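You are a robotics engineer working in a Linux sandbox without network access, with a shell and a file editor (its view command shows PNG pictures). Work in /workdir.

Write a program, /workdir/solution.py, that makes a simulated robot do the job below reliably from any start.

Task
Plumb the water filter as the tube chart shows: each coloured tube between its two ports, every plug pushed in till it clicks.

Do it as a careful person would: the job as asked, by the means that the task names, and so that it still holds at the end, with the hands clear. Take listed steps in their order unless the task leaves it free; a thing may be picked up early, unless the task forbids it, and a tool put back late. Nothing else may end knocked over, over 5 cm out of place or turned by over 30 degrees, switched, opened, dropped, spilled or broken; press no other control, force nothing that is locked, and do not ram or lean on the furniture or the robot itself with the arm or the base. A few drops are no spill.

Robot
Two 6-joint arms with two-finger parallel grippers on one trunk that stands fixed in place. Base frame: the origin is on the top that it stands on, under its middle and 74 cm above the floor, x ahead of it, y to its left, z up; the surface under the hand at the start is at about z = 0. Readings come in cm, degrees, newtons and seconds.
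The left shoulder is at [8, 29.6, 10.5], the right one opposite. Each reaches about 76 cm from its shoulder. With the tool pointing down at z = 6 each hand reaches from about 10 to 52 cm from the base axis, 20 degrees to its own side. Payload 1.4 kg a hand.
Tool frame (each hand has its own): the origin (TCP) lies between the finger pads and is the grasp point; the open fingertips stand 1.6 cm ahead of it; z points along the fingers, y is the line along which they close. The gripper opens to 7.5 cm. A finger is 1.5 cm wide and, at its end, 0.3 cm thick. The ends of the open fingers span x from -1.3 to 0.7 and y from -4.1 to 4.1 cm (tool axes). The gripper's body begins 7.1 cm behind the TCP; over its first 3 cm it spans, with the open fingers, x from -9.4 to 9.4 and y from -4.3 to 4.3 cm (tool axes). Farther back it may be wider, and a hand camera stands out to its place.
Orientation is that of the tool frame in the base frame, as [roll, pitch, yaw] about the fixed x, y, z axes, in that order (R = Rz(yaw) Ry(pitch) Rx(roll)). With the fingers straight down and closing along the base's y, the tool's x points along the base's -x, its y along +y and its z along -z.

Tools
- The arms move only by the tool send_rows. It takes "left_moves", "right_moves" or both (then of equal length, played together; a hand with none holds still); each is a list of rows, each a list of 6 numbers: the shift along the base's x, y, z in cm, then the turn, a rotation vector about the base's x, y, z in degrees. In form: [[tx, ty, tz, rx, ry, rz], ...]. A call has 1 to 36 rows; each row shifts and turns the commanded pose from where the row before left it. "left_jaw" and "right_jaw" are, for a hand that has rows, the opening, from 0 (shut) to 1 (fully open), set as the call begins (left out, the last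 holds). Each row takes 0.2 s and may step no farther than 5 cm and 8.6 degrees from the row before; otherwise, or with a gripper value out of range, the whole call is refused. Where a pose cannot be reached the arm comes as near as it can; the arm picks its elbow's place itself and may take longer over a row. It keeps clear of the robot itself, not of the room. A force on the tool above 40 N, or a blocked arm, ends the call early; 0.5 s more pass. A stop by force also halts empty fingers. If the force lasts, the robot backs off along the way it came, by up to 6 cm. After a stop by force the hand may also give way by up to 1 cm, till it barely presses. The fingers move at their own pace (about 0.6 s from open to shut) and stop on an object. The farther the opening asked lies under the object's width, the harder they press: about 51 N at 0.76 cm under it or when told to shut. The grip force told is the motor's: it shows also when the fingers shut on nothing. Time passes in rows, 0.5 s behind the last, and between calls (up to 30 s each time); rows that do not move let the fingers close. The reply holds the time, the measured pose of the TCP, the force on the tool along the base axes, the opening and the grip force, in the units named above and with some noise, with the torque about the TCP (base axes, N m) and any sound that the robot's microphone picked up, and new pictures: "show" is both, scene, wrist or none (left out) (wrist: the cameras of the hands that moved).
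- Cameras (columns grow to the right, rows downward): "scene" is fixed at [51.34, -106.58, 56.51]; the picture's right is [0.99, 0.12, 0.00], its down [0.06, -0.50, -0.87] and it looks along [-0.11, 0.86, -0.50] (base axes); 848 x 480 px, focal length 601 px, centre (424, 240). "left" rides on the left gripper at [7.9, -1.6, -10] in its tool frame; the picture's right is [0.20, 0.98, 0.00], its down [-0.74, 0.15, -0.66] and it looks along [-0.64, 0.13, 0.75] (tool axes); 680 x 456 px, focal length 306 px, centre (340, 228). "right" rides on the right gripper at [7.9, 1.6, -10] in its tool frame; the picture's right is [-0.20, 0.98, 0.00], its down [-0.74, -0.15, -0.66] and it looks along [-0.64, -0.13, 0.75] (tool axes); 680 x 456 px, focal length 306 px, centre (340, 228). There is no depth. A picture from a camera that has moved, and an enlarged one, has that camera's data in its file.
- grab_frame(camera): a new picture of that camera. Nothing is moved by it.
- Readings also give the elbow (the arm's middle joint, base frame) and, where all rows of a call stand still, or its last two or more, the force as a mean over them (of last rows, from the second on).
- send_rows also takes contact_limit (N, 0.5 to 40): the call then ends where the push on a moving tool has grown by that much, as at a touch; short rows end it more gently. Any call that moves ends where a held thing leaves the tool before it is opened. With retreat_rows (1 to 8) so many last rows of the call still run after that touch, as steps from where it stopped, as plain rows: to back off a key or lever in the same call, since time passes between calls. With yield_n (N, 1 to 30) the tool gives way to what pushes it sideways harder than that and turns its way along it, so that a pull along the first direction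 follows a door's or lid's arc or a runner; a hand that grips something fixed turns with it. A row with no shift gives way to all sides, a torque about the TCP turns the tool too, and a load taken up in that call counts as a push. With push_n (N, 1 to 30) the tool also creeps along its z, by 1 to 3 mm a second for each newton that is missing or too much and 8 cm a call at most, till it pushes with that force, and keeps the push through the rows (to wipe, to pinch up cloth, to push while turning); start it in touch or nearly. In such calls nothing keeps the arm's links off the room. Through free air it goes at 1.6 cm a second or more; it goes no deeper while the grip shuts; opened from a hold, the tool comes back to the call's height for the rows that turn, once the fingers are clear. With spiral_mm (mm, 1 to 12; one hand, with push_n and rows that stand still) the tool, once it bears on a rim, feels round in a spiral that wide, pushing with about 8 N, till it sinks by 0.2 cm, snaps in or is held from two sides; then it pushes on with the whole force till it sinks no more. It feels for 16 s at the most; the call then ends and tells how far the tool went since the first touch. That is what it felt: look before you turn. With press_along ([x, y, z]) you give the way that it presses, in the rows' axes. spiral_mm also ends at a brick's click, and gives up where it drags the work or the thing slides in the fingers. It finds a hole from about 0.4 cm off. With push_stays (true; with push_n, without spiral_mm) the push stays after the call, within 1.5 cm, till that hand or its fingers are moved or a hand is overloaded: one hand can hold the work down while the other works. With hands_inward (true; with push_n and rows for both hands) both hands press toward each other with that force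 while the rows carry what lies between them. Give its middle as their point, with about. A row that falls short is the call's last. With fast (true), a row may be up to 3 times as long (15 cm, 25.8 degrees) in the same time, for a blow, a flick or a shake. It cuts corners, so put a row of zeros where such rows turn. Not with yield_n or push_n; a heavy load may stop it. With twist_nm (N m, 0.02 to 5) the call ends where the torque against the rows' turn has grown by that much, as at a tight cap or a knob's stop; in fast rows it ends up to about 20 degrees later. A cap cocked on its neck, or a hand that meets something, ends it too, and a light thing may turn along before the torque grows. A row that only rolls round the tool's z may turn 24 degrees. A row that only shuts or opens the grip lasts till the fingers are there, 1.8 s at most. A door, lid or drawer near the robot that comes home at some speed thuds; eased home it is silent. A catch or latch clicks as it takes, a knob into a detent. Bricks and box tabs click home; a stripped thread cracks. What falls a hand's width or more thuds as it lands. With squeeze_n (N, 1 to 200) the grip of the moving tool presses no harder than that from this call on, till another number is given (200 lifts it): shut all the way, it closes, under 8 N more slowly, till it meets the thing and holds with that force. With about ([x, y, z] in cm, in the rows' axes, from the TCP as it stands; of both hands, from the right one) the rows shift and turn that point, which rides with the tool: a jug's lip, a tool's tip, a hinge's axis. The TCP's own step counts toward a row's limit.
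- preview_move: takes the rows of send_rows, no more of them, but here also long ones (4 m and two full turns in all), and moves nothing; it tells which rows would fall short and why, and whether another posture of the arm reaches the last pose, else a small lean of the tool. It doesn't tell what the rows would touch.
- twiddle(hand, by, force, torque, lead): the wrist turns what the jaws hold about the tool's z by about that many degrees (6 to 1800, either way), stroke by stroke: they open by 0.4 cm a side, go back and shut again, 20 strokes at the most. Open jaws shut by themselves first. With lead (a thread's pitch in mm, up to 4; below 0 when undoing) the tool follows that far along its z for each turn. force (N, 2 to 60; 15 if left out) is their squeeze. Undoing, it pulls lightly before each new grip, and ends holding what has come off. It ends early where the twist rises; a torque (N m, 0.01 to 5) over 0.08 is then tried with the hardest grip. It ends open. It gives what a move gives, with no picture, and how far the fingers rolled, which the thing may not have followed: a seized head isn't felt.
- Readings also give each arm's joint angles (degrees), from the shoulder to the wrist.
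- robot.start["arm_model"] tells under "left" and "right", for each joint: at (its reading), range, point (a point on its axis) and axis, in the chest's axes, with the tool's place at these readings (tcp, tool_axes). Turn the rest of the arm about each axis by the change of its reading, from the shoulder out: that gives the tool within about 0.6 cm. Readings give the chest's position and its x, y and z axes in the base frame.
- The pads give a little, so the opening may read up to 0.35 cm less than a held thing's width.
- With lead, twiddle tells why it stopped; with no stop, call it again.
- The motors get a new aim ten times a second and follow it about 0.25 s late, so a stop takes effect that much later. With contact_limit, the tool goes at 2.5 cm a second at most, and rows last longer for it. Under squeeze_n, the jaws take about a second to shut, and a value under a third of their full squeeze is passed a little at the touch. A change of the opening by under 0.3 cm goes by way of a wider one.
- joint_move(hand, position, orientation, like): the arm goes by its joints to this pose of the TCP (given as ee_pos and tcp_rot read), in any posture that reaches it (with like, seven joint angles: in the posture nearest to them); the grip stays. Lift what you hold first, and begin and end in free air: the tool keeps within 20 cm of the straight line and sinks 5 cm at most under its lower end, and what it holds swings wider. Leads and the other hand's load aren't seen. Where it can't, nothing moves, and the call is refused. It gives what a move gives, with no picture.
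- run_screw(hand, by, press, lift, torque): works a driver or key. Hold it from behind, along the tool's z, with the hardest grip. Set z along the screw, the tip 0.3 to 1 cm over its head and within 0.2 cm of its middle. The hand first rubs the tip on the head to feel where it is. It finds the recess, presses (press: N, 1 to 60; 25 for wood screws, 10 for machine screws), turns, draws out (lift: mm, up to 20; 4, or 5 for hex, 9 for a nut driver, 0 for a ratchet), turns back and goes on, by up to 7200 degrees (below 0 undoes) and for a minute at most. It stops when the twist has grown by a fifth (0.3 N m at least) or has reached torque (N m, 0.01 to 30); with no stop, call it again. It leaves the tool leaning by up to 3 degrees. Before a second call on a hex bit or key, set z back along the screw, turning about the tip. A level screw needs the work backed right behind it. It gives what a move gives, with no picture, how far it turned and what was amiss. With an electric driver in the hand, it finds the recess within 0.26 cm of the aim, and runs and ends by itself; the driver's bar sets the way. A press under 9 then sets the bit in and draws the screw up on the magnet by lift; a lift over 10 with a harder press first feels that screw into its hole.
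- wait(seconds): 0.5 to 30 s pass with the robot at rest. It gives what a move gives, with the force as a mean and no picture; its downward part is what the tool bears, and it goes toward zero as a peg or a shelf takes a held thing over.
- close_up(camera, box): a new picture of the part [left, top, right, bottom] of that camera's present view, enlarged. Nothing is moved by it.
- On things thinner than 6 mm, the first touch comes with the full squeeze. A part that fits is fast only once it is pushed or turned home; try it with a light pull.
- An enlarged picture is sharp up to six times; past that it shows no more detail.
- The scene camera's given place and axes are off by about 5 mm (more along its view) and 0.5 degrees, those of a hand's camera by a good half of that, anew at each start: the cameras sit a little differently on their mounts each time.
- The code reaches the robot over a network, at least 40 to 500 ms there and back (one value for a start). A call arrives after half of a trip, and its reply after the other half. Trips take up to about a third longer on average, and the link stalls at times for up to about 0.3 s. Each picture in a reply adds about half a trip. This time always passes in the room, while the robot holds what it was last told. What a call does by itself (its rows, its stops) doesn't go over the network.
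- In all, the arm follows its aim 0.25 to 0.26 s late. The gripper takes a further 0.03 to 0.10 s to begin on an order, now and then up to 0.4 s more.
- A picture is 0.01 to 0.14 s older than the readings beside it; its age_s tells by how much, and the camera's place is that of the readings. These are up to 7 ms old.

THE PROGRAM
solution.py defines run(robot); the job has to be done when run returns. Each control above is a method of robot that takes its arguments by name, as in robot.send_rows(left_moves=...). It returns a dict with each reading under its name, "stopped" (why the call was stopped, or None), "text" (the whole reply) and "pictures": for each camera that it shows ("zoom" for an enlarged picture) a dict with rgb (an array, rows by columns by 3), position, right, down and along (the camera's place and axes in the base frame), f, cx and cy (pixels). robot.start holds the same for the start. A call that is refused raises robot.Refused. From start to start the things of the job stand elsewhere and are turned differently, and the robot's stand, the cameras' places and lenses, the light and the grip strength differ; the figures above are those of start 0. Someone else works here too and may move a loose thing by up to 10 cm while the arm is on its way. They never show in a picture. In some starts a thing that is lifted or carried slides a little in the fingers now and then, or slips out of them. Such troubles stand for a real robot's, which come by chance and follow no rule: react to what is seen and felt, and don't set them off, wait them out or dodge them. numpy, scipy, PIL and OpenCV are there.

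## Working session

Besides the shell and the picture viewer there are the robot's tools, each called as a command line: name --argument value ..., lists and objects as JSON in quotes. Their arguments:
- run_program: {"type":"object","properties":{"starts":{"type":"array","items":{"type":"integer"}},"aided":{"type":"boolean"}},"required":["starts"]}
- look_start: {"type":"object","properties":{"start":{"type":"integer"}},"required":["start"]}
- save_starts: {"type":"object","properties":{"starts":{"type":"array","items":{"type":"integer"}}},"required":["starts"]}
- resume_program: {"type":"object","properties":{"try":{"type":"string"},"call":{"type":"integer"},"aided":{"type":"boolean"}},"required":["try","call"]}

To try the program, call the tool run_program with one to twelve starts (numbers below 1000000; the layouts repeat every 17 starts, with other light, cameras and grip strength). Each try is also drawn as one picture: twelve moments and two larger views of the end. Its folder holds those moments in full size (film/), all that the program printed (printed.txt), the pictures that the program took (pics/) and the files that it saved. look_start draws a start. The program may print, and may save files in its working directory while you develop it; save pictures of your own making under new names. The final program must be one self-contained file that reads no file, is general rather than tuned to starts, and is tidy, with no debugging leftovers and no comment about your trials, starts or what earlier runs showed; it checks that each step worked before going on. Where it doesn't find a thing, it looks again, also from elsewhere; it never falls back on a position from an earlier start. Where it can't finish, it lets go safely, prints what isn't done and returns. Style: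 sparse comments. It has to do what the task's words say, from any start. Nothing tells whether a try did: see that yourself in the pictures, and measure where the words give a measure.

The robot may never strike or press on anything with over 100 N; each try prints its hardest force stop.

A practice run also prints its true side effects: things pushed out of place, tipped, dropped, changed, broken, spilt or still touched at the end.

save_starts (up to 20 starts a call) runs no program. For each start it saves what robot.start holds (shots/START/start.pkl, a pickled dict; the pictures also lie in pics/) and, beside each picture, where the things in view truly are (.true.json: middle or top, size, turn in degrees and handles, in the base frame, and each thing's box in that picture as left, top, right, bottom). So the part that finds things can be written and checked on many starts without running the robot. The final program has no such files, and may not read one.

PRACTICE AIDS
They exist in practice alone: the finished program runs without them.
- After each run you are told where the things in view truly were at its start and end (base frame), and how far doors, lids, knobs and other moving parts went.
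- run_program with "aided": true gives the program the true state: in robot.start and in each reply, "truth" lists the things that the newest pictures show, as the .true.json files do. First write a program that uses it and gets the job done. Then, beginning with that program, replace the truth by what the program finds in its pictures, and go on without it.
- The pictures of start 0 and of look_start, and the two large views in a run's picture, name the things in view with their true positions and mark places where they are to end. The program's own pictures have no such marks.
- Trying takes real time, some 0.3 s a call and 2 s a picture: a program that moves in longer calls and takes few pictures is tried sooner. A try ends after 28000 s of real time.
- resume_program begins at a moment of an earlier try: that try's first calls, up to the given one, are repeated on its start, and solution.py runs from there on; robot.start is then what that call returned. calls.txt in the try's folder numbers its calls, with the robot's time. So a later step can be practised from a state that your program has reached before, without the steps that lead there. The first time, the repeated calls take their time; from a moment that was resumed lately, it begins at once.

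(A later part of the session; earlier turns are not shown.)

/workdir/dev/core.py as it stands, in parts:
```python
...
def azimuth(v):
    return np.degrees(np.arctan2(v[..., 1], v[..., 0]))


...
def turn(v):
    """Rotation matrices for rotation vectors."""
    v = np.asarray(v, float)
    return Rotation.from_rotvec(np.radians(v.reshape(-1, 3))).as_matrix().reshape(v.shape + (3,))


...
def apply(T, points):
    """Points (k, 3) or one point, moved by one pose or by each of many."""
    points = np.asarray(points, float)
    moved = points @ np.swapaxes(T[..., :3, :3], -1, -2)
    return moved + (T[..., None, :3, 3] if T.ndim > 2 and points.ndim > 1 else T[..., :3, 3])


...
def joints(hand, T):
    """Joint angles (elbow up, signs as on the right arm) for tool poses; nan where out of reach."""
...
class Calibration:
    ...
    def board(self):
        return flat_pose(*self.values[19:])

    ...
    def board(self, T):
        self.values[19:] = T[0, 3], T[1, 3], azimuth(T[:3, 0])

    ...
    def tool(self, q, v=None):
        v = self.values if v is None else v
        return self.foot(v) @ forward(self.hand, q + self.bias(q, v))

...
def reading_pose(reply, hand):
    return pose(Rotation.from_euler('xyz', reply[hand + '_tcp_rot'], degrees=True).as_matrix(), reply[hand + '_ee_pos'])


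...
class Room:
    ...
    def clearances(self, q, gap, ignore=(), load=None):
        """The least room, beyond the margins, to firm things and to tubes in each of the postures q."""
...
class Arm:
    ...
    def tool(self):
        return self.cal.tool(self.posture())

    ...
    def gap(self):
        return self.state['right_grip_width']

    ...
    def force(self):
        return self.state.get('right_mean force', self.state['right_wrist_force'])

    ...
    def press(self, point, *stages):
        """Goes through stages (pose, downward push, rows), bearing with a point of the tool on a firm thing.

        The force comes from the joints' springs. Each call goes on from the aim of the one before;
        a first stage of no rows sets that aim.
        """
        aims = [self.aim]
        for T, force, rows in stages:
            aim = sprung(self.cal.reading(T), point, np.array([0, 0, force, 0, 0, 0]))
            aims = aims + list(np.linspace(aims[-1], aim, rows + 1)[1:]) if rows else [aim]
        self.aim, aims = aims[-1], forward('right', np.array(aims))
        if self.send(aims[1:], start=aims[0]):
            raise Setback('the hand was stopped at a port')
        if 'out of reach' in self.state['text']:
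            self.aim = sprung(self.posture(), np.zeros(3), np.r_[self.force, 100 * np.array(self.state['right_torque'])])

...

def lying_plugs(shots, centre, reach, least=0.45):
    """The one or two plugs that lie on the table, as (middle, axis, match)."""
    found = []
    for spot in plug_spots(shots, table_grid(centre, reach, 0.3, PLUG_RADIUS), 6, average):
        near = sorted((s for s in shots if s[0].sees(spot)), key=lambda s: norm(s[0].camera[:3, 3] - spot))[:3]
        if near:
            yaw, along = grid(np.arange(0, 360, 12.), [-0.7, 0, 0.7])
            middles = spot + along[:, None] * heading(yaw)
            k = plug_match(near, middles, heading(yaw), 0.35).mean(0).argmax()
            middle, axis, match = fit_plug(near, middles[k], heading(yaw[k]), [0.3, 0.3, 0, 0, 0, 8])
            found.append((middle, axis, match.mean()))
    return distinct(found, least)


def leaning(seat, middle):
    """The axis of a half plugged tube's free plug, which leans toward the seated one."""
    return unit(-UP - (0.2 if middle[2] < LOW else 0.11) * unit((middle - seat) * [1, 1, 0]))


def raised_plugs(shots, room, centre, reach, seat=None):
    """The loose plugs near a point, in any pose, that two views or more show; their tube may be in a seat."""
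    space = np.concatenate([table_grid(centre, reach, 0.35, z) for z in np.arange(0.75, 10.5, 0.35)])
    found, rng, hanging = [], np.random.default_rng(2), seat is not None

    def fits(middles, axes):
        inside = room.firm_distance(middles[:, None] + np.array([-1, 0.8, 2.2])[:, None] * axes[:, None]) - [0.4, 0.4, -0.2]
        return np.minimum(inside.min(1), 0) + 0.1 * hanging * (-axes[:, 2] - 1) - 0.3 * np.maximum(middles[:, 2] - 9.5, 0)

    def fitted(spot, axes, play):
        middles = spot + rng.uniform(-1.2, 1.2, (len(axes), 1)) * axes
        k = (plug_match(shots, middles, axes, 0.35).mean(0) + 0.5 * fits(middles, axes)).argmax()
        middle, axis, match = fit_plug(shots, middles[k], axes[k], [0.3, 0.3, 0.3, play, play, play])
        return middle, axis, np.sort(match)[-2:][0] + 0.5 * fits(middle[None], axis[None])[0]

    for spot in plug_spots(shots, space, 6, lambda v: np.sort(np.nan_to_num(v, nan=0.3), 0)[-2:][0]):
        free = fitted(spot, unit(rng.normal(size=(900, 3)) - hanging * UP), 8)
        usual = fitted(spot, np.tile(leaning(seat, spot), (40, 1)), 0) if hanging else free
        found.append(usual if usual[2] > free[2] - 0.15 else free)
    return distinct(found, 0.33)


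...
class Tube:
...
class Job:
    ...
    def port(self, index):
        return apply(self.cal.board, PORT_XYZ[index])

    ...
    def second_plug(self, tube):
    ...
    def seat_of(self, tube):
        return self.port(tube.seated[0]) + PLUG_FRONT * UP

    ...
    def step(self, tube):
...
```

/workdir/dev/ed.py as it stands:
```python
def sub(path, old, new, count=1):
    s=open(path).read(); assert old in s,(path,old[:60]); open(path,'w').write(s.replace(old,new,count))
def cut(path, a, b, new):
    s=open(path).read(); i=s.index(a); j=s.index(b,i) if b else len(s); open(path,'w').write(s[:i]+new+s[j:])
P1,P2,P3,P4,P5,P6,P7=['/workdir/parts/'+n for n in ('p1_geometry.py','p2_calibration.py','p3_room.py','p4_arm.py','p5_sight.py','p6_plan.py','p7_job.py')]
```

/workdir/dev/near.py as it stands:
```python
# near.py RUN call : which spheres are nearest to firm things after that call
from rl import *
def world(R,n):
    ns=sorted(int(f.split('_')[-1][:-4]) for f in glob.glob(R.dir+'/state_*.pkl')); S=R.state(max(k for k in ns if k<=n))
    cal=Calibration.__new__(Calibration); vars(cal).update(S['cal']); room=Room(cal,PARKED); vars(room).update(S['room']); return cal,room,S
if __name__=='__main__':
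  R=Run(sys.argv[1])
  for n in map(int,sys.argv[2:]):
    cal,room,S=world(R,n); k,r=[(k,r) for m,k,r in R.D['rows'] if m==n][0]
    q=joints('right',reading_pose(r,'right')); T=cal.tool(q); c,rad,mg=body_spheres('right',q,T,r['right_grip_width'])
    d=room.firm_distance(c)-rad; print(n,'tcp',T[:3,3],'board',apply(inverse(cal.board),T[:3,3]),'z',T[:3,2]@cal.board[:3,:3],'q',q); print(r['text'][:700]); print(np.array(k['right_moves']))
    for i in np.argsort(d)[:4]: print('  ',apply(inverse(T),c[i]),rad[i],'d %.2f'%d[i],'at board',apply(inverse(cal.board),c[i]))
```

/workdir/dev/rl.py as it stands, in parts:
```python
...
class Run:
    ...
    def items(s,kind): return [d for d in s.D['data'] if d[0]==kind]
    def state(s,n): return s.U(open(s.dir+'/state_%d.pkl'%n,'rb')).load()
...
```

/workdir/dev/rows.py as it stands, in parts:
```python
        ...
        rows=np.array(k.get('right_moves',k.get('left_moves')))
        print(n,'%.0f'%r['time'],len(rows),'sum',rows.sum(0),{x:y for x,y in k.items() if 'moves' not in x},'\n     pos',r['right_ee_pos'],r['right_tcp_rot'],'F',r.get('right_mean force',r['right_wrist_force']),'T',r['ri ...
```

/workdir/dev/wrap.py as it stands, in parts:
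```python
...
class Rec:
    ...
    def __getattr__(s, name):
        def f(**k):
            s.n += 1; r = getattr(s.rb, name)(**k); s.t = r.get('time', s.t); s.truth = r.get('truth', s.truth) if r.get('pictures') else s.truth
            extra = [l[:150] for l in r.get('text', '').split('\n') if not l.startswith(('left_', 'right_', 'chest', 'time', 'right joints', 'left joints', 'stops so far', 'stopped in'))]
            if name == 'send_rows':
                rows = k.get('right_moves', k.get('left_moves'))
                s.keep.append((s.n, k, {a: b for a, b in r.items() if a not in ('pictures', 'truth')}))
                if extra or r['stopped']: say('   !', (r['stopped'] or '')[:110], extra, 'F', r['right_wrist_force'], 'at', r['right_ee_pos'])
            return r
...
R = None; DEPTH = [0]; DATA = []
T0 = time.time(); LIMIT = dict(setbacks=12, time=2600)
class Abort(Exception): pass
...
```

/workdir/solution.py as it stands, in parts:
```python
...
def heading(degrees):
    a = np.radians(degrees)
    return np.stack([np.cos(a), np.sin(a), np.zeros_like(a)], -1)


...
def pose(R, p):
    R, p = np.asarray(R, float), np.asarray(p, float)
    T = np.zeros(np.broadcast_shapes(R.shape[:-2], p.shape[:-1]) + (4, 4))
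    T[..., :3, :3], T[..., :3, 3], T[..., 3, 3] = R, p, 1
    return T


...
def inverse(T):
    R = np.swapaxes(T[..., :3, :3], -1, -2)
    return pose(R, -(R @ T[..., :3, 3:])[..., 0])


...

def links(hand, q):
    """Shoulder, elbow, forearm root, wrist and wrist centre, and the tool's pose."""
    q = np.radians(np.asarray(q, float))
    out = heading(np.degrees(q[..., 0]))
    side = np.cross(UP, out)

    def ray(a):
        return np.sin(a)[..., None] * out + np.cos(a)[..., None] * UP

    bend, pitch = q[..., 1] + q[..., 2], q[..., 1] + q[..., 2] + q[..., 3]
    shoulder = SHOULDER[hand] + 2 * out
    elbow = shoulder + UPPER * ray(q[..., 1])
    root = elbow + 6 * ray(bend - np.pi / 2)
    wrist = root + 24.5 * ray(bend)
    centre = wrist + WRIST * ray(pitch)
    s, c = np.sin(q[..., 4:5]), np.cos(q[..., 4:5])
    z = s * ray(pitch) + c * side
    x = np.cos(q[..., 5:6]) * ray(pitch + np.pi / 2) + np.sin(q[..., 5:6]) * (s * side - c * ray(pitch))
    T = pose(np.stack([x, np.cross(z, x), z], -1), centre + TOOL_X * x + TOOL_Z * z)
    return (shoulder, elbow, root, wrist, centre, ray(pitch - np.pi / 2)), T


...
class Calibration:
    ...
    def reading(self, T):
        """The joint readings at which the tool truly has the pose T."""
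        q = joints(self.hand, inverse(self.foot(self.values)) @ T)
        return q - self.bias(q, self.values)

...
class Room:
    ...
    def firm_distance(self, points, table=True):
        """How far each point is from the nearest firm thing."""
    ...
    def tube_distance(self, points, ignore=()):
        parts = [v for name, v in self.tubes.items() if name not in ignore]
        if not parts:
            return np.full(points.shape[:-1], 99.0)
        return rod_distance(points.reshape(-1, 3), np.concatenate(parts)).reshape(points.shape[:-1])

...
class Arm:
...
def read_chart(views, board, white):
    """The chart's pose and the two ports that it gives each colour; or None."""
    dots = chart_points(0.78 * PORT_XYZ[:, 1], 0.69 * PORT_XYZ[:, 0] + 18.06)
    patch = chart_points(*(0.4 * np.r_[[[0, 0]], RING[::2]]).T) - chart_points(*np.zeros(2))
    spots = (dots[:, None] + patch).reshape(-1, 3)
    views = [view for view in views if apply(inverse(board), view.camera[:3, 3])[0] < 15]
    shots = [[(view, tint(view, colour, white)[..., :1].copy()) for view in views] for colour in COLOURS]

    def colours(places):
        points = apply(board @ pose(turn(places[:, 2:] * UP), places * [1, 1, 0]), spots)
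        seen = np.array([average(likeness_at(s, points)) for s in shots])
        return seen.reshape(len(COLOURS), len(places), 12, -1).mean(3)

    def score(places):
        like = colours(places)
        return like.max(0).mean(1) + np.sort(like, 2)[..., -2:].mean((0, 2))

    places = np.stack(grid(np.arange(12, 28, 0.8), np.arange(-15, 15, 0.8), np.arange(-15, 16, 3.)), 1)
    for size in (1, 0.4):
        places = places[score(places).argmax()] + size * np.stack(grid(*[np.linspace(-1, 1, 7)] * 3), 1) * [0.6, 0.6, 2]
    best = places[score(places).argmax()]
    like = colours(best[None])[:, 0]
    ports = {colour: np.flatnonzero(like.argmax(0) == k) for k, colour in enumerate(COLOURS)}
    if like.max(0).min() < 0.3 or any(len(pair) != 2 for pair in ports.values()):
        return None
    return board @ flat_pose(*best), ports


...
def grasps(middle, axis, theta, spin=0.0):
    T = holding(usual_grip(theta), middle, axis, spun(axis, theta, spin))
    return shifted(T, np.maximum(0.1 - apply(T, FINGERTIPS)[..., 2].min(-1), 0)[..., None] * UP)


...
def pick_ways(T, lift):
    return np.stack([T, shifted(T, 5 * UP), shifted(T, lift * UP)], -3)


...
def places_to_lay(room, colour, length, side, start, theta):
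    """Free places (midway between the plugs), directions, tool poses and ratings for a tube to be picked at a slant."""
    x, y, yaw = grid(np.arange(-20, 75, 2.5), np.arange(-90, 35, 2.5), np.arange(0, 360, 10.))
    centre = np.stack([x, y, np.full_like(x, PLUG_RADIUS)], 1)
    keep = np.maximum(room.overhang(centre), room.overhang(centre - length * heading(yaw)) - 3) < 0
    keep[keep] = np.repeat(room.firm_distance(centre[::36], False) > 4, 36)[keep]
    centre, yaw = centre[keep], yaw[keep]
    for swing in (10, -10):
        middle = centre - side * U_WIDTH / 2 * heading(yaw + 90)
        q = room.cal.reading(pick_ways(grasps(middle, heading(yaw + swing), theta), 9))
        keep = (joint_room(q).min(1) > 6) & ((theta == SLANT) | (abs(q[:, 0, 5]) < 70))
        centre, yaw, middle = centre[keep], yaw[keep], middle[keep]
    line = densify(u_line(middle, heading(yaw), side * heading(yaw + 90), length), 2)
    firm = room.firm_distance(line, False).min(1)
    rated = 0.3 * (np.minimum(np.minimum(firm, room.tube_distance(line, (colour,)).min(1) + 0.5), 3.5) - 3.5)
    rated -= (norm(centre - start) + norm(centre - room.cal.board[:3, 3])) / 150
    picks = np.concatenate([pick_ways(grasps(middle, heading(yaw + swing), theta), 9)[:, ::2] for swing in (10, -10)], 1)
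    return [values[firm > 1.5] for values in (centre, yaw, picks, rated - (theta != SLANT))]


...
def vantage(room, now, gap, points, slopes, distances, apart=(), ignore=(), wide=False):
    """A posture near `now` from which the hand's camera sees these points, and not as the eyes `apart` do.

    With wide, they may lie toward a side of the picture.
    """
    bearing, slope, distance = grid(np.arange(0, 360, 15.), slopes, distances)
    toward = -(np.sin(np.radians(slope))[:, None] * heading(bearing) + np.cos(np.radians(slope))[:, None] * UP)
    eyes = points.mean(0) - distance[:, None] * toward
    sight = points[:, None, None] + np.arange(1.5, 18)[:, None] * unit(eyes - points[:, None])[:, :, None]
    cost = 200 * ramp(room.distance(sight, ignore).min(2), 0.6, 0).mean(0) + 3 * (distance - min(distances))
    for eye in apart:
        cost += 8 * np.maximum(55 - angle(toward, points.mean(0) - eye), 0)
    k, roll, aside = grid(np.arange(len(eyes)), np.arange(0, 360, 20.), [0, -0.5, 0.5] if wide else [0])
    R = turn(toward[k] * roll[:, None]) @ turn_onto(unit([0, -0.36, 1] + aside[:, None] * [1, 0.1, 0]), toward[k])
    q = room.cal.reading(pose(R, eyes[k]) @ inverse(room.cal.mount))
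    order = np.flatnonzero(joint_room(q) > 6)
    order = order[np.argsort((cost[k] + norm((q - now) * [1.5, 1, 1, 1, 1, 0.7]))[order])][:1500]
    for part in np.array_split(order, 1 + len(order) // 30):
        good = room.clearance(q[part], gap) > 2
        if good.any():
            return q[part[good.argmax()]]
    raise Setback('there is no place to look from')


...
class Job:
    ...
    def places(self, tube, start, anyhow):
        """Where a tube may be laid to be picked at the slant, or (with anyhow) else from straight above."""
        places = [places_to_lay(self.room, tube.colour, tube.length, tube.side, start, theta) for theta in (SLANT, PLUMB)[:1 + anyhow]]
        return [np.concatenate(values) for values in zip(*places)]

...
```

```bash
cd /workdir/dev; cat ../parts/p2_calibration.py; free -m; cat /sys/fs/cgroup/memory.max 2>/dev/null
```

```text
class View:
    """A picture, with the pose of its camera."""

    def __init__(self, picture, camera, q=None, gap=None):
        self.rgb = picture['rgb']
        self.f, self.centre = picture['f'], np.array([picture['cx'], picture['cy']])
        self.size = np.array(self.rgb.shape[1::-1])
        self.camera, self.q, self.gap = camera, q, gap
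        self.hidden = np.zeros(self.rgb.shape[:2], np.uint8)
        self.depth = None  # how far off the known things are that each pixel shows

    def project(self, points, camera=None):
        local = apply(inverse(self.camera if camera is None else camera), points)
        return self.centre + self.f * local[..., :2] / np.maximum(local[..., 2:], 1e-2)

    def ray(self, uv):
        d = (np.asarray(uv, float) - self.centre) / self.f
        return unit(np.concatenate([d, np.ones_like(d[..., :1])], -1) @ self.camera[:3, :3].T)

    def sample(self, image, uv, outside=np.nan):
        """Values of an image of this view at the pixels uv (rows, columns, 2)."""
        uv = np.clip(uv, -1e4, 1e4).astype(np.float32) - 0.5
        return cv2.remap(image, uv[..., 0], uv[..., 1], cv2.INTER_LINEAR, borderValue=(outside,) * 4)

    def sample_at(self, image, points):
        """The like at points in space; nan where they lie behind a known thing."""
        uv = self.project(points)
        values = self.sample(image, uv)
        if self.depth is not None:
            values[self.sample(self.depth, uv, 999) < norm(points - self.camera[:3, 3])] = np.nan
        return values

    def sees(self, points):
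        uv = np.floor(np.clip(self.project(points), -1e4, 1e4)).astype(int)
        inside = ((uv >= 1) & (uv < self.size - 1)).all(-1)
        uv = np.clip(uv, 0, self.size - 1)
        return inside & (self.hidden[uv[..., 1], uv[..., 0]] == 0)

    def hide(self, points, pad=0):
        """Marks the convex hull of these points as out of sight."""
        local = apply(inverse(self.camera), points)
        if (local[:, 2] > 1).sum() > 2:
            hull = cv2.convexHull(np.clip(self.project(points[local[:, 2] > 1]), -2e4, 2e4).astype(np.int32))
            cv2.fillConvexPoly(self.hidden, hull, 1)
            if pad >= 1:
                cv2.polylines(self.hidden, [hull], True, 1, int(2 * pad))

    def on_level(self, uv, height):
        ray, eye = self.ray(uv), self.camera[:3, 3]
        return eye + ray * (height - eye[2]) / ray[..., 2:]

    def pixels(self):
        """The picture in floats, nan where it is hidden."""
        image = self.rgb.astype(np.float32)
        image[self.hidden > 0] = np.nan
        return image


def disc(inner, outer, step):
    n = int(1 / step) + 1
    r = np.hypot(*np.mgrid[-n:n + 1, -n:n + 1]) * step
    k = np.clip((outer - r) / step + 0.5, 0, 1) * (np.clip((r - inner) / step + 0.5, 0, 1) if inner else 1)
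    return (k / k.sum()).astype(np.float32)


def port_likeness(grey, step):
    """How much each place of a top view looks like a dark hole in an even collar; and the contrast."""
    known, grey = np.isfinite(grey).astype(np.float32), np.nan_to_num(grey)

    def stats(kernel):
        mean = cv2.filter2D(grey, -1, kernel)
        return mean, np.sqrt(np.maximum(cv2.filter2D(grey * grey, -1, kernel) - mean ** 2, 0))

    collar, collar_spread = stats(disc(0.42, 0.8, step))
    contrast = collar - cv2.filter2D(grey, -1, disc(0, 0.3, step))
    score = contrast / (collar_spread + 0.5 * stats(disc(0, 0.22, step))[1] + 0.06 * collar + 1)
    return score * (cv2.filter2D(known, -1, disc(0, 0.8, step)) > 0.999), contrast


def port_candidates(view, frame, half):
    step = 0.08
    x, y = np.meshgrid(np.arange(-half[0], half[0], step), np.arange(-half[1], half[1], step), indexing='ij')
    points = apply(frame, np.stack([x, y, np.full_like(x, PORT_TOP)], -1))
    score = port_likeness(view.sample(view.pixels().mean(2), view.project(points)), step)[0]
    peaks = np.argwhere((score == cv2.dilate(score, np.ones((13, 13)))) & (score > 1.0))
    peaks = peaks[np.argsort(-score[tuple(peaks.T)])[:24]]
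    return points[tuple(peaks.T)], score[tuple(peaks.T)]


def locate_ports(view, ports, reach):
    """Indices and pixels of the ports that are seen within `reach` of where they should be."""
    step, grey = 0.025, view.pixels().mean(2)
    m = int(reach / step)
    n = m + 42
    x, y = np.mgrid[-n:n + 1, -n:n + 1] * step
    found, pixels = [], []
    for i in np.flatnonzero(view.sees(ports)):
        if angle(view.camera[:3, 3] - ports[i], UP) > 62:
            continue
        patch = view.sample(grey, view.project(ports[i] + np.stack([x, y, 0 * x], -1)))
        score, contrast = (a[n - m:n + m + 1, n - m:n + m + 1] for a in port_likeness(patch, step))
        if score.max() < 1.2:
            continue
        a, b = np.unravel_index((contrast * (score > 0.6 * score.max())).argmax(), score.shape)
        if 0 < a < 2 * m and 0 < b < 2 * m:
            offset = [peak_offset(contrast[a - 1:a + 2, b]) + a - m, peak_offset(contrast[a, b - 1:b + 2]) + b - m, 0]
            found.append(i)
            pixels.append(view.project(ports[i] + step * np.array(offset)))
    return np.array(found, int), np.array(pixels).reshape(-1, 2)


def peak_offset(three):
    a, b, c = three
    return np.clip(0.5 * (a - c) / np.minimum(a - 2 * b + c, -1e-9), -1, 1)


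def resect(view, points, pixels, shift, tilt):
    """The camera pose that shows points at pixels, near the view's own; and each point's error."""
    weight = 0.2 / np.repeat([shift, tilt], 3)

    def errors(v):
        return np.r_[(view.project(points, view.camera @ nudge(v)) - pixels).ravel() * 306 / view.f, v * weight]

    fit = least_squares(errors, np.zeros(6), loss='soft_l1', f_scale=0.5)
    return view.camera @ nudge(fit.x), norm(fit.fun[:-6].reshape(-1, 2))


def find_board(view, near=None):
    """The filter's pose as this view shows it, with the ports seen and their pixels; or None."""
    frame, half = (flat_pose(38, -22, 0), (34, 40)) if near is None else (near, (24, 32))
    points, score = port_candidates(view, frame, half)
    if len(points) < 4:
        return None
    seen, model = points[:, 0] + 1j * points[:, 1], PORT_XYZ[:, 0] + 1j * PORT_XYZ[:, 1]
    a, b, i, j = grid(*map(np.arange, (len(seen), len(seen), 12, 12)))
    a, b, i, j = (k[(a < b) & (i != j) & (b < 12)] for k in (a, b, i, j))
    scale = (seen[a] - seen[b]) / (model[i] - model[j])
    keep = (abs(abs(scale) - 1) < 0.15) & (scale.real > 0) & (abs(model[i] - model[j]) > 6)
    scale, origin = scale[keep], (seen[a] - scale * model[i])[keep]
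    miss = abs((origin[:, None] + scale[:, None] * model)[:, :, None] - seen)
    votes = (np.clip(1 - miss / 1.5, 0, 1) * np.minimum(score, 2.5)).max(2).sum(1)
    best, read = None, view.camera
    for k in np.argsort(-votes)[:40:4]:
        board = flat_pose(origin[k].real, origin[k].imag, np.degrees(np.angle(scale[k])))
        ports, matched = apply(board, PORT_XYZ), miss[k].min(1) < 1.3
        if matched.sum() < 4:
            continue
        view.camera = resect(view, ports[matched], view.project(points[miss[k].argmin(1)[matched]]), 2, 5)[0]
        found, pixels = locate_ports(view, ports, 0.3)
        if len(found) >= 4:
            error = resect(view, ports[found], pixels, 2, 5)[1]
            good = error < 0.6
            if best is None or good.sum() > len(best[1]):
                best = board, found[good], pixels[good]
        view.camera = read
    return best


def match_board(view, board, empty, reach):
    """The filter's pose, near a guess, that fits the empty ports in a view; and how many of them agree."""
    found, pixels = locate_ports(view, apply(board, PORT_XYZ[empty]), reach)
    if not len(found):
        return board, 0
    seen = view.on_level(pixels, PORT_TOP)

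    def errors(v):
        return np.r_[(apply(board @ flat_pose(*v), PORT_XYZ[empty[found]]) - seen).ravel(), 0.02 * v[2]]

    fit = least_squares(errors, np.zeros(3), loss='soft_l1', f_scale=0.1)
    return board @ flat_pose(*fit.x), (norm(fit.fun[:-1].reshape(-1, 3)) < 0.25).sum()


class Calibration:
    """Where one arm's tool and camera truly are for a reading, and where the filter is.

    The unknowns: the tilt and height of the arm's foot, the joints' offsets, the camera's
    mount, the joints' sag under the arm's weight, and the filter's place on the table.
    """
    SPREAD = np.r_[0.8, 0.8, 0.3, [0.8] * 3, [2.5] * 3, [0.35] * 3, [0.3] * 3, 0.06, 0.1, 0.5, 0.5, 30, 30, 30]
    USUAL = np.r_[np.zeros(15), 0.03, 0.08, 0.4, 0.4, 0, 0, 0]
    SHAKE = np.repeat([0.06, 0.15], 3)

    def __init__(self, hand, mount):
        self.hand, self.given_mount = hand, mount
        self.values, self.sightings = self.USUAL.copy(), []

    @property
    def board(self):
        return flat_pose(*self.values[19:])

    @board.setter
    def board(self, T):
        self.values[19:] = T[0, 3], T[1, 3], azimuth(T[:3, 0])

    @property
    def mount(self):
        return self.given_mount @ nudge(self.values[9:15])

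    def foot(self, v):
        R = turn([v[0], v[1], 0])
        return pose(R, SHOULDER[self.hand] - R @ SHOULDER[self.hand] + v[2] * UP)

    def bias(self, q, v):
        (shoulder, elbow, _, wrist, centre, outward), T = links(self.hand, q)
        side = np.cross(UP, heading(q[..., 0]))
        hand = centre + 5 * T[..., :3, 2]

        def lever(point, pivot, axis):
            return -0.1 * (np.cross(point - pivot, UP) * axis).sum(-1)

        load = np.stack([1.7 * lever(elbow, shoulder, side) + lever(wrist, shoulder, side) + 1.2 * lever(hand, shoulder, side),
                         lever(wrist, elbow, side) + 1.2 * lever(hand, elbow, side),
                         1.2 * lever(hand, wrist, side), 1.2 * lever(hand, centre, -outward)], -1)
        none = np.zeros_like(load[..., :1])
        return v[3:9] + np.concatenate([none, load * v[15:19], none], -1)

    def tool(self, q, v=None):
        v = self.values if v is None else v
        return self.foot(v) @ forward(self.hand, q + self.bias(q, v))

    def reading(self, T):
        """The joint readings at which the tool truly has the pose T."""
        q = joints(self.hand, inverse(self.foot(self.values)) @ T)
        return q - self.bias(q, self.values)

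    def note(self, view, found, pixels):
        ports = apply(self.board, PORT_XYZ[found])
        here = view.project(ports)
        J = np.stack([(view.project(ports, view.camera @ nudge(d)) - here).ravel() for d in np.diag(self.SHAKE)], 1)
        noise = 0.15 * np.sqrt(view.f / 306)
        whiten = np.linalg.inv(np.linalg.cholesky(J @ J.T + noise ** 2 * np.eye(len(J))))
        self.sightings.append((view.q, PORT_XYZ[found], (pixels - view.centre) / view.f, whiten * view.f))

    def fit(self):
        q = np.array([s[0] for s in self.sightings])

        def errors(v):
            seen_from = inverse(self.tool(q, v) @ self.given_mount @ nudge(v[9:15])) @ flat_pose(*v[19:])
            out = [((v - self.USUAL) / self.SPREAD)[:19]]
            for T, (_, ports, slopes, whiten) in zip(seen_from, self.sightings):
                local = apply(T, ports)
                out.append(whiten @ (local[:, :2] / local[:, 2:] - slopes).ravel())
            return np.concatenate(out)

        self.values = least_squares(errors, self.values, loss='soft_l1', f_scale=3, x_scale=self.SPREAD,
                                    max_nfev=40).x


def calibrate(cal, views):
    """Fits a calibration to the ports in the first views; tells whether enough of them were seen."""
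    boards = sorted(((find_board(view), view) for view in views), key=lambda item: -len(item[0][1]) if item[0] else 0)
    if not boards[0][0] or len(boards[0][0][1]) < 6:
        return False
    board, cal.sightings = boards[0][0][0], []
    cal.board = board
    for seen, view in boards:
        if seen and len(seen[1]) >= 5 and norm(seen[0][:3, 3] - board[:3, 3]) < 6:
            cal.note(view, *seen[1:])
    for reach in (0.8, 0.4, None):
        cal.fit()
        for view in views:
            view.camera = cal.tool(view.q) @ cal.mount
        if reach:
            sightings = [(view, *locate_ports(view, apply(cal.board, PORT_XYZ), reach)) for view in views]
            sightings = [sighting for sighting in sightings if len(sighting[1]) >= 2]
            if len(sightings) < 4:
                return False
            cal.sightings = []
            for sighting in sightings:
                cal.note(*sighting)
    return True


def reading_pose(reply, hand):
    return pose(Rotation.from_euler('xyz', reply[hand + '_tcp_rot'], degrees=True).as_matrix(), reply[hand + '_ee_pos'])


def camera_pose(picture):
    axes = np.stack([picture['right'], picture['down'], picture['along']], 1)
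    return pose(Rotation.from_matrix(axes).as_matrix(), picture['position'])


               total        used        free      shared  buff/cache   available
Mem:            3987         363        3326          13         521        3623
Swap:              0           0           0
```

```bash
cd /workdir/dev; cat > e_ctx8c.py <<'E'
from ed import *
sub(P6,"""    firm = room.firm_distance(line, False).min(1)
    rated = 0.3 * (np.minimum(np.minimum(firm, room.tube_distance(line, (colour,)).min(1) + 0.5), 3.5) - 3.5)
""","""    firm = in_parts(lambda part: room.firm_distance(part, False).min(1), line)
    soft = in_parts(lambda part: room.tube_distance(part, (colour,)).min(1), line)
    rated = 0.3 * (np.minimum(np.minimum(firm, soft + 0.5), 3.5) - 3.5)
""")
sub(P1,"def links(",'''def in_parts(function, values, size=250):
    return np.concatenate([function(part) for part in np.array_split(values, 1 + len(values) // size)])


def links(''')
sub(P5,"        places = places[score(places).argmax()] + size","        places = places[in_parts(score, places).argmax()] + size")
sub(P6,"""    q = room.cal.reading(pose(R, eyes[k]) @ inverse(room.cal.mount))
""","""    q = in_parts(room.cal.reading, pose(R, eyes[k]) @ inverse(room.cal.mount), 2000)
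""")
sub(P6,"""        q = room.cal.reading(pick_ways(grasps(middle, heading(yaw + swing), theta), 9))
""","""        q = in_parts(room.cal.reading, pick_ways(grasps(middle, heading(yaw + swing), theta), 9), 1000)
""")
E
python3 e_ctx8c.py; python3 build.py; OMP_NUM_THREADS=1 python3 m1.py; cat build.py; grep -n "OMP\|THREADS" ../solution.py wrap.py
```

```text
base 105
cal peak 89 rss 150 28.6s
chart peak 69 rss 153 4.8s
shots peak 48 rss 174 0.3s
lying peak 14 rss 177 3.2s
trace peak 3 rss 177 0.0s
ports peak 10 rss 178 11.8s
opts peak 9 rss 178 1.4s
places peak 29 rss 195 1.3s
places peak 26 rss 195 0.6s
turning peak 27 rss 195 4.6s
vantage peak 89 rss 193 0.3s
raised7 peak 9 rss 199 5.9s
raised24 peak 61 rss 199 7.0s
route peak 5 rss 199 0.2s
held peak 22 rss 213 1.5s
import glob,sys
def source(): return ''.join(open(f).read() for f in sorted(glob.glob('/workdir/parts/p*.py'))).rstrip()+'\n'
if __name__=='__main__':
    s=source()
    open('/workdir/dev/core.py','w').write(s)
    if len(sys.argv)>1:
        extra=''.join('\n\n'+open(f).read() for f in sys.argv[1:] if f!='final')
        open('/workdir/solution.py','w').write(s+extra)
```

```bash
cd /workdir/dev; cat > fake.py <<'E'
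from near import *
class Fake:
    def __init__(s,start): s.start=start; s.T=None; s.gap=3; s.obj=1.3; s.log=[]
    def reply(s):
        return {'right_ee_pos':s.T[:3,3],'right_tcp_rot':Rotation.from_matrix(s.T[:3,:3]).as_euler('xyz',degrees=True),'right_grip_width':s.gap,'right_wrist_force':[0,0,0],'right_torque':[0,0,0],'text':'heard: snap','stopped':None}
    def send_rows(s,right_moves,right_jaw=None,**k):
        for r in right_moves: s.T=pose(turn(r[3:])@s.T[:3,:3],s.T[:3,3]+r[:3]); s.log.append(s.T)
        if right_jaw is not None: s.gap=max(right_jaw*7.5,s.obj)
        return s.reply()
def job_at(R,n):
    S=R.state(n); rb=Fake(S['start']); j=Job(rb); j.white=S['white']; vars(j.cal).update(S['cal']); vars(j.room).update(S['room'])
    for d in S['tubes']: t=Tube(d['colour'],d['ports']); vars(t).update(d); j.tubes.append(t)
    r=[r for m,k,r in R.D['rows'] if m<=n and 'right_moves' in k][-1]; rb.T=reading_pose(r,'right'); j.arm.state=rb.reply()
    j.confirm=lambda t,p,*a:p[:2]; j.sight_hole=lambda t,p:j.port(p); j.measure_grip=lambda t:None
    return j,rb
if __name__=='__main__':
    R=Run('026_start22'); j,rb=job_at(R,388); t=[t for t in j.tubes if t.colour=='green'][0]; seat=j.seat_of(t)
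    plug=[d for d in R.items('raised_plugs') if d[1]==392][0][5][0]; t.away=azimuth(plug[0]-seat)-azimuth(j.cal.board[:3,0]); print(plug,seat,t.away)
    j.find_raised=lambda *a:[plug]; rb.obj=.5
    j.second_plug(t); print(t.stands,t.rests,apply(inverse(j.cal.board),t.rests)); 
    for T in rb.log[-34:]: print(apply(inverse(j.cal.board),j.cal.tool(joints('right',T))[:3,3]),j.room.clearances(joints('right',T),3))
    plug=(t.rests[0],leaning(seat,t.rests[0]),.7); rb.obj=1.3; j.second_plug(t); print(t.seated)
    j,rb=job_at(R,388); t=[t for t in j.tubes if t.colour=='green'][0]; t.away=150; j.find_raised=lambda *a:[plug]; rb.obj=.5; j.inspect=lambda:0; j.step(t); print(t.rests)
    j,rb=job_at(R,274); t=[t for t in j.tubes if t.colour=='yellow'][0]; pl=[d for d in R.items('lying_plugs') if d[1]==276][0][5]; j.find_free=lambda t:pl; t.plan=None; j.step(t); print(t.seated,t.away,t.rests)
E
OMP_NUM_THREADS=1 python3 fake.py; python3 -m pyflakes core.py 2>/dev/null
```

```text
(array([ 38.26, -35.85,   4.95]), array([ 0.21, -0.12, -0.97]), np.float64(0.7177451753547768)) [ 41.28 -39.63   7.25] 131.8695504675523
1 [[ 37.29 -39.41   8.5 ]
 [ 38.6  -36.27   5.  ]] [[  4.5  -10.83   8.5 ]
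 [  5.63  -7.63   5.  ]]
[  3.04 -10.78  12.21] [[2.84 0.27]]
[ 3.37 -9.63 11.75] [[ 2.19 -0.36]]
[ 3.58 -8.86 11.39] [[ 1.83 -1.04]]
[ 3.75 -8.28 11.04] [[ 1.57 -1.42]]
[ 3.91 -7.71 10.58] [[ 1.34 -1.51]]
[ 4.02 -7.32 10.18] [[ 1.21 -1.31]]
[ 4.13 -6.94  9.66] [[ 1.15 -0.93]]
[ 4.13 -6.94  9.66] [[ 1.15 -0.93]]
[ 4.13 -6.94  9.66] [[ 1.15 -0.93]]
[ 4.13 -6.94  9.66] [[ 1.15 -0.93]]
[ 4.13 -6.94  9.66] [[ 1.15 -0.93]]
[ 4.13 -6.94  9.66] [[ 1.15 -0.93]]
[ 4.1  -6.92 10.98] [[ 1.96 -1.11]]
[ 4.1  -6.92 12.3 ] [[ 3.06 -0.74]]
[ 4.1  -6.92 13.63] [[ 4.26 -1.01]]
[ 4.1  -6.93 14.96] [[ 5.51 -1.06]]
[ 3.86 -8.13 14.96] [[ 5.34 -0.51]]
[ 3.62 -9.34 14.96] [[ 5.32 -0.4 ]]
[  3.38 -10.54  14.96] [[ 5.43 -0.29]]
[  3.38 -10.54  13.99] [[ 4.5  -0.53]]
[  3.37 -10.54  13.01] [[3.58 0.1 ]]
[  3.37 -10.54  13.01] [[3.58 0.1 ]]
[  3.37 -10.54  13.01] [[3.58 0.1 ]]
[  3.37 -10.54  13.01] [[3.58 0.1 ]]
[  3.37 -10.54  13.01] [[3.58 0.1 ]]
[  3.37 -10.54  13.01] [[3.58 0.1 ]]
[  3.25 -10.91  13.03] [[3.67 0.32]]
[  3.14 -11.29  13.06] [[3.8  0.54]]
[  2.97 -11.87  13.13] [[4.07 0.82]]
[  2.81 -12.45  13.22] [[4.4  1.12]]
[  2.59 -13.22  13.37] [[4.91 1.7 ]]
[  2.27 -14.37  13.68] [[5.75 2.74]]
[  2.27 -14.37  13.68] [[5.75 2.74]]
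[  2.27 -14.37  13.68] [[5.75 2.74]]Traceback (most recent call last):
  File "/workdir/dev/fake.py", line 22, in <module>
    plug=(t.rests[0],leaning(seat,t.rests[0]),.7); rb.obj=1.3; j.second_plug(t); print(t.seated)
                                                               ~~~~~~~~~~~~~^^^
  File "/workdir/dev/core.py", line 1754, in second_plug
    self.seat(tube, port, bearing, SECOND)
    ~~~~~~~~~^^^^^^^^^^^^^^^^^^^^^^^^^^^^^
  File "/workdir/dev/core.py", line 1839, in seat
    raise Setback('its plug did not go in')
core.Setback: its plug did not go in
```

```bash
cd /workdir/dev; sed -i 's/j.measure_grip=lambda t:None/j.measure_grip=lambda t:None; j.push_home=lambda *a:True/' fake.py; OMP_NUM_THREADS=1 python3 fake.py | tail -9; sed -i 's/time=2600/time=2100/' wrap.py; python3 build.py wrap.py; ls resume.json; cat plan.json
```

```text
[  2.59 -13.22  13.37] [[4.91 1.7 ]]
[  2.27 -14.37  13.68] [[5.75 2.74]]
[  2.27 -14.37  13.68] [[5.75 2.74]]
[  2.27 -14.37  13.68] [[5.75 2.74]]
[np.int64(8), np.int64(3)]
green tube: the fingers closed behind its plug
[[ 37.29 -39.41   8.5 ]
 [ 37.73 -36.43   5.  ]]
[np.int64(2)] 0.0 [[ 29.45 -23.95   8.5 ]]
{}
ls: cannot access 'resume.json': No such file or directory
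```

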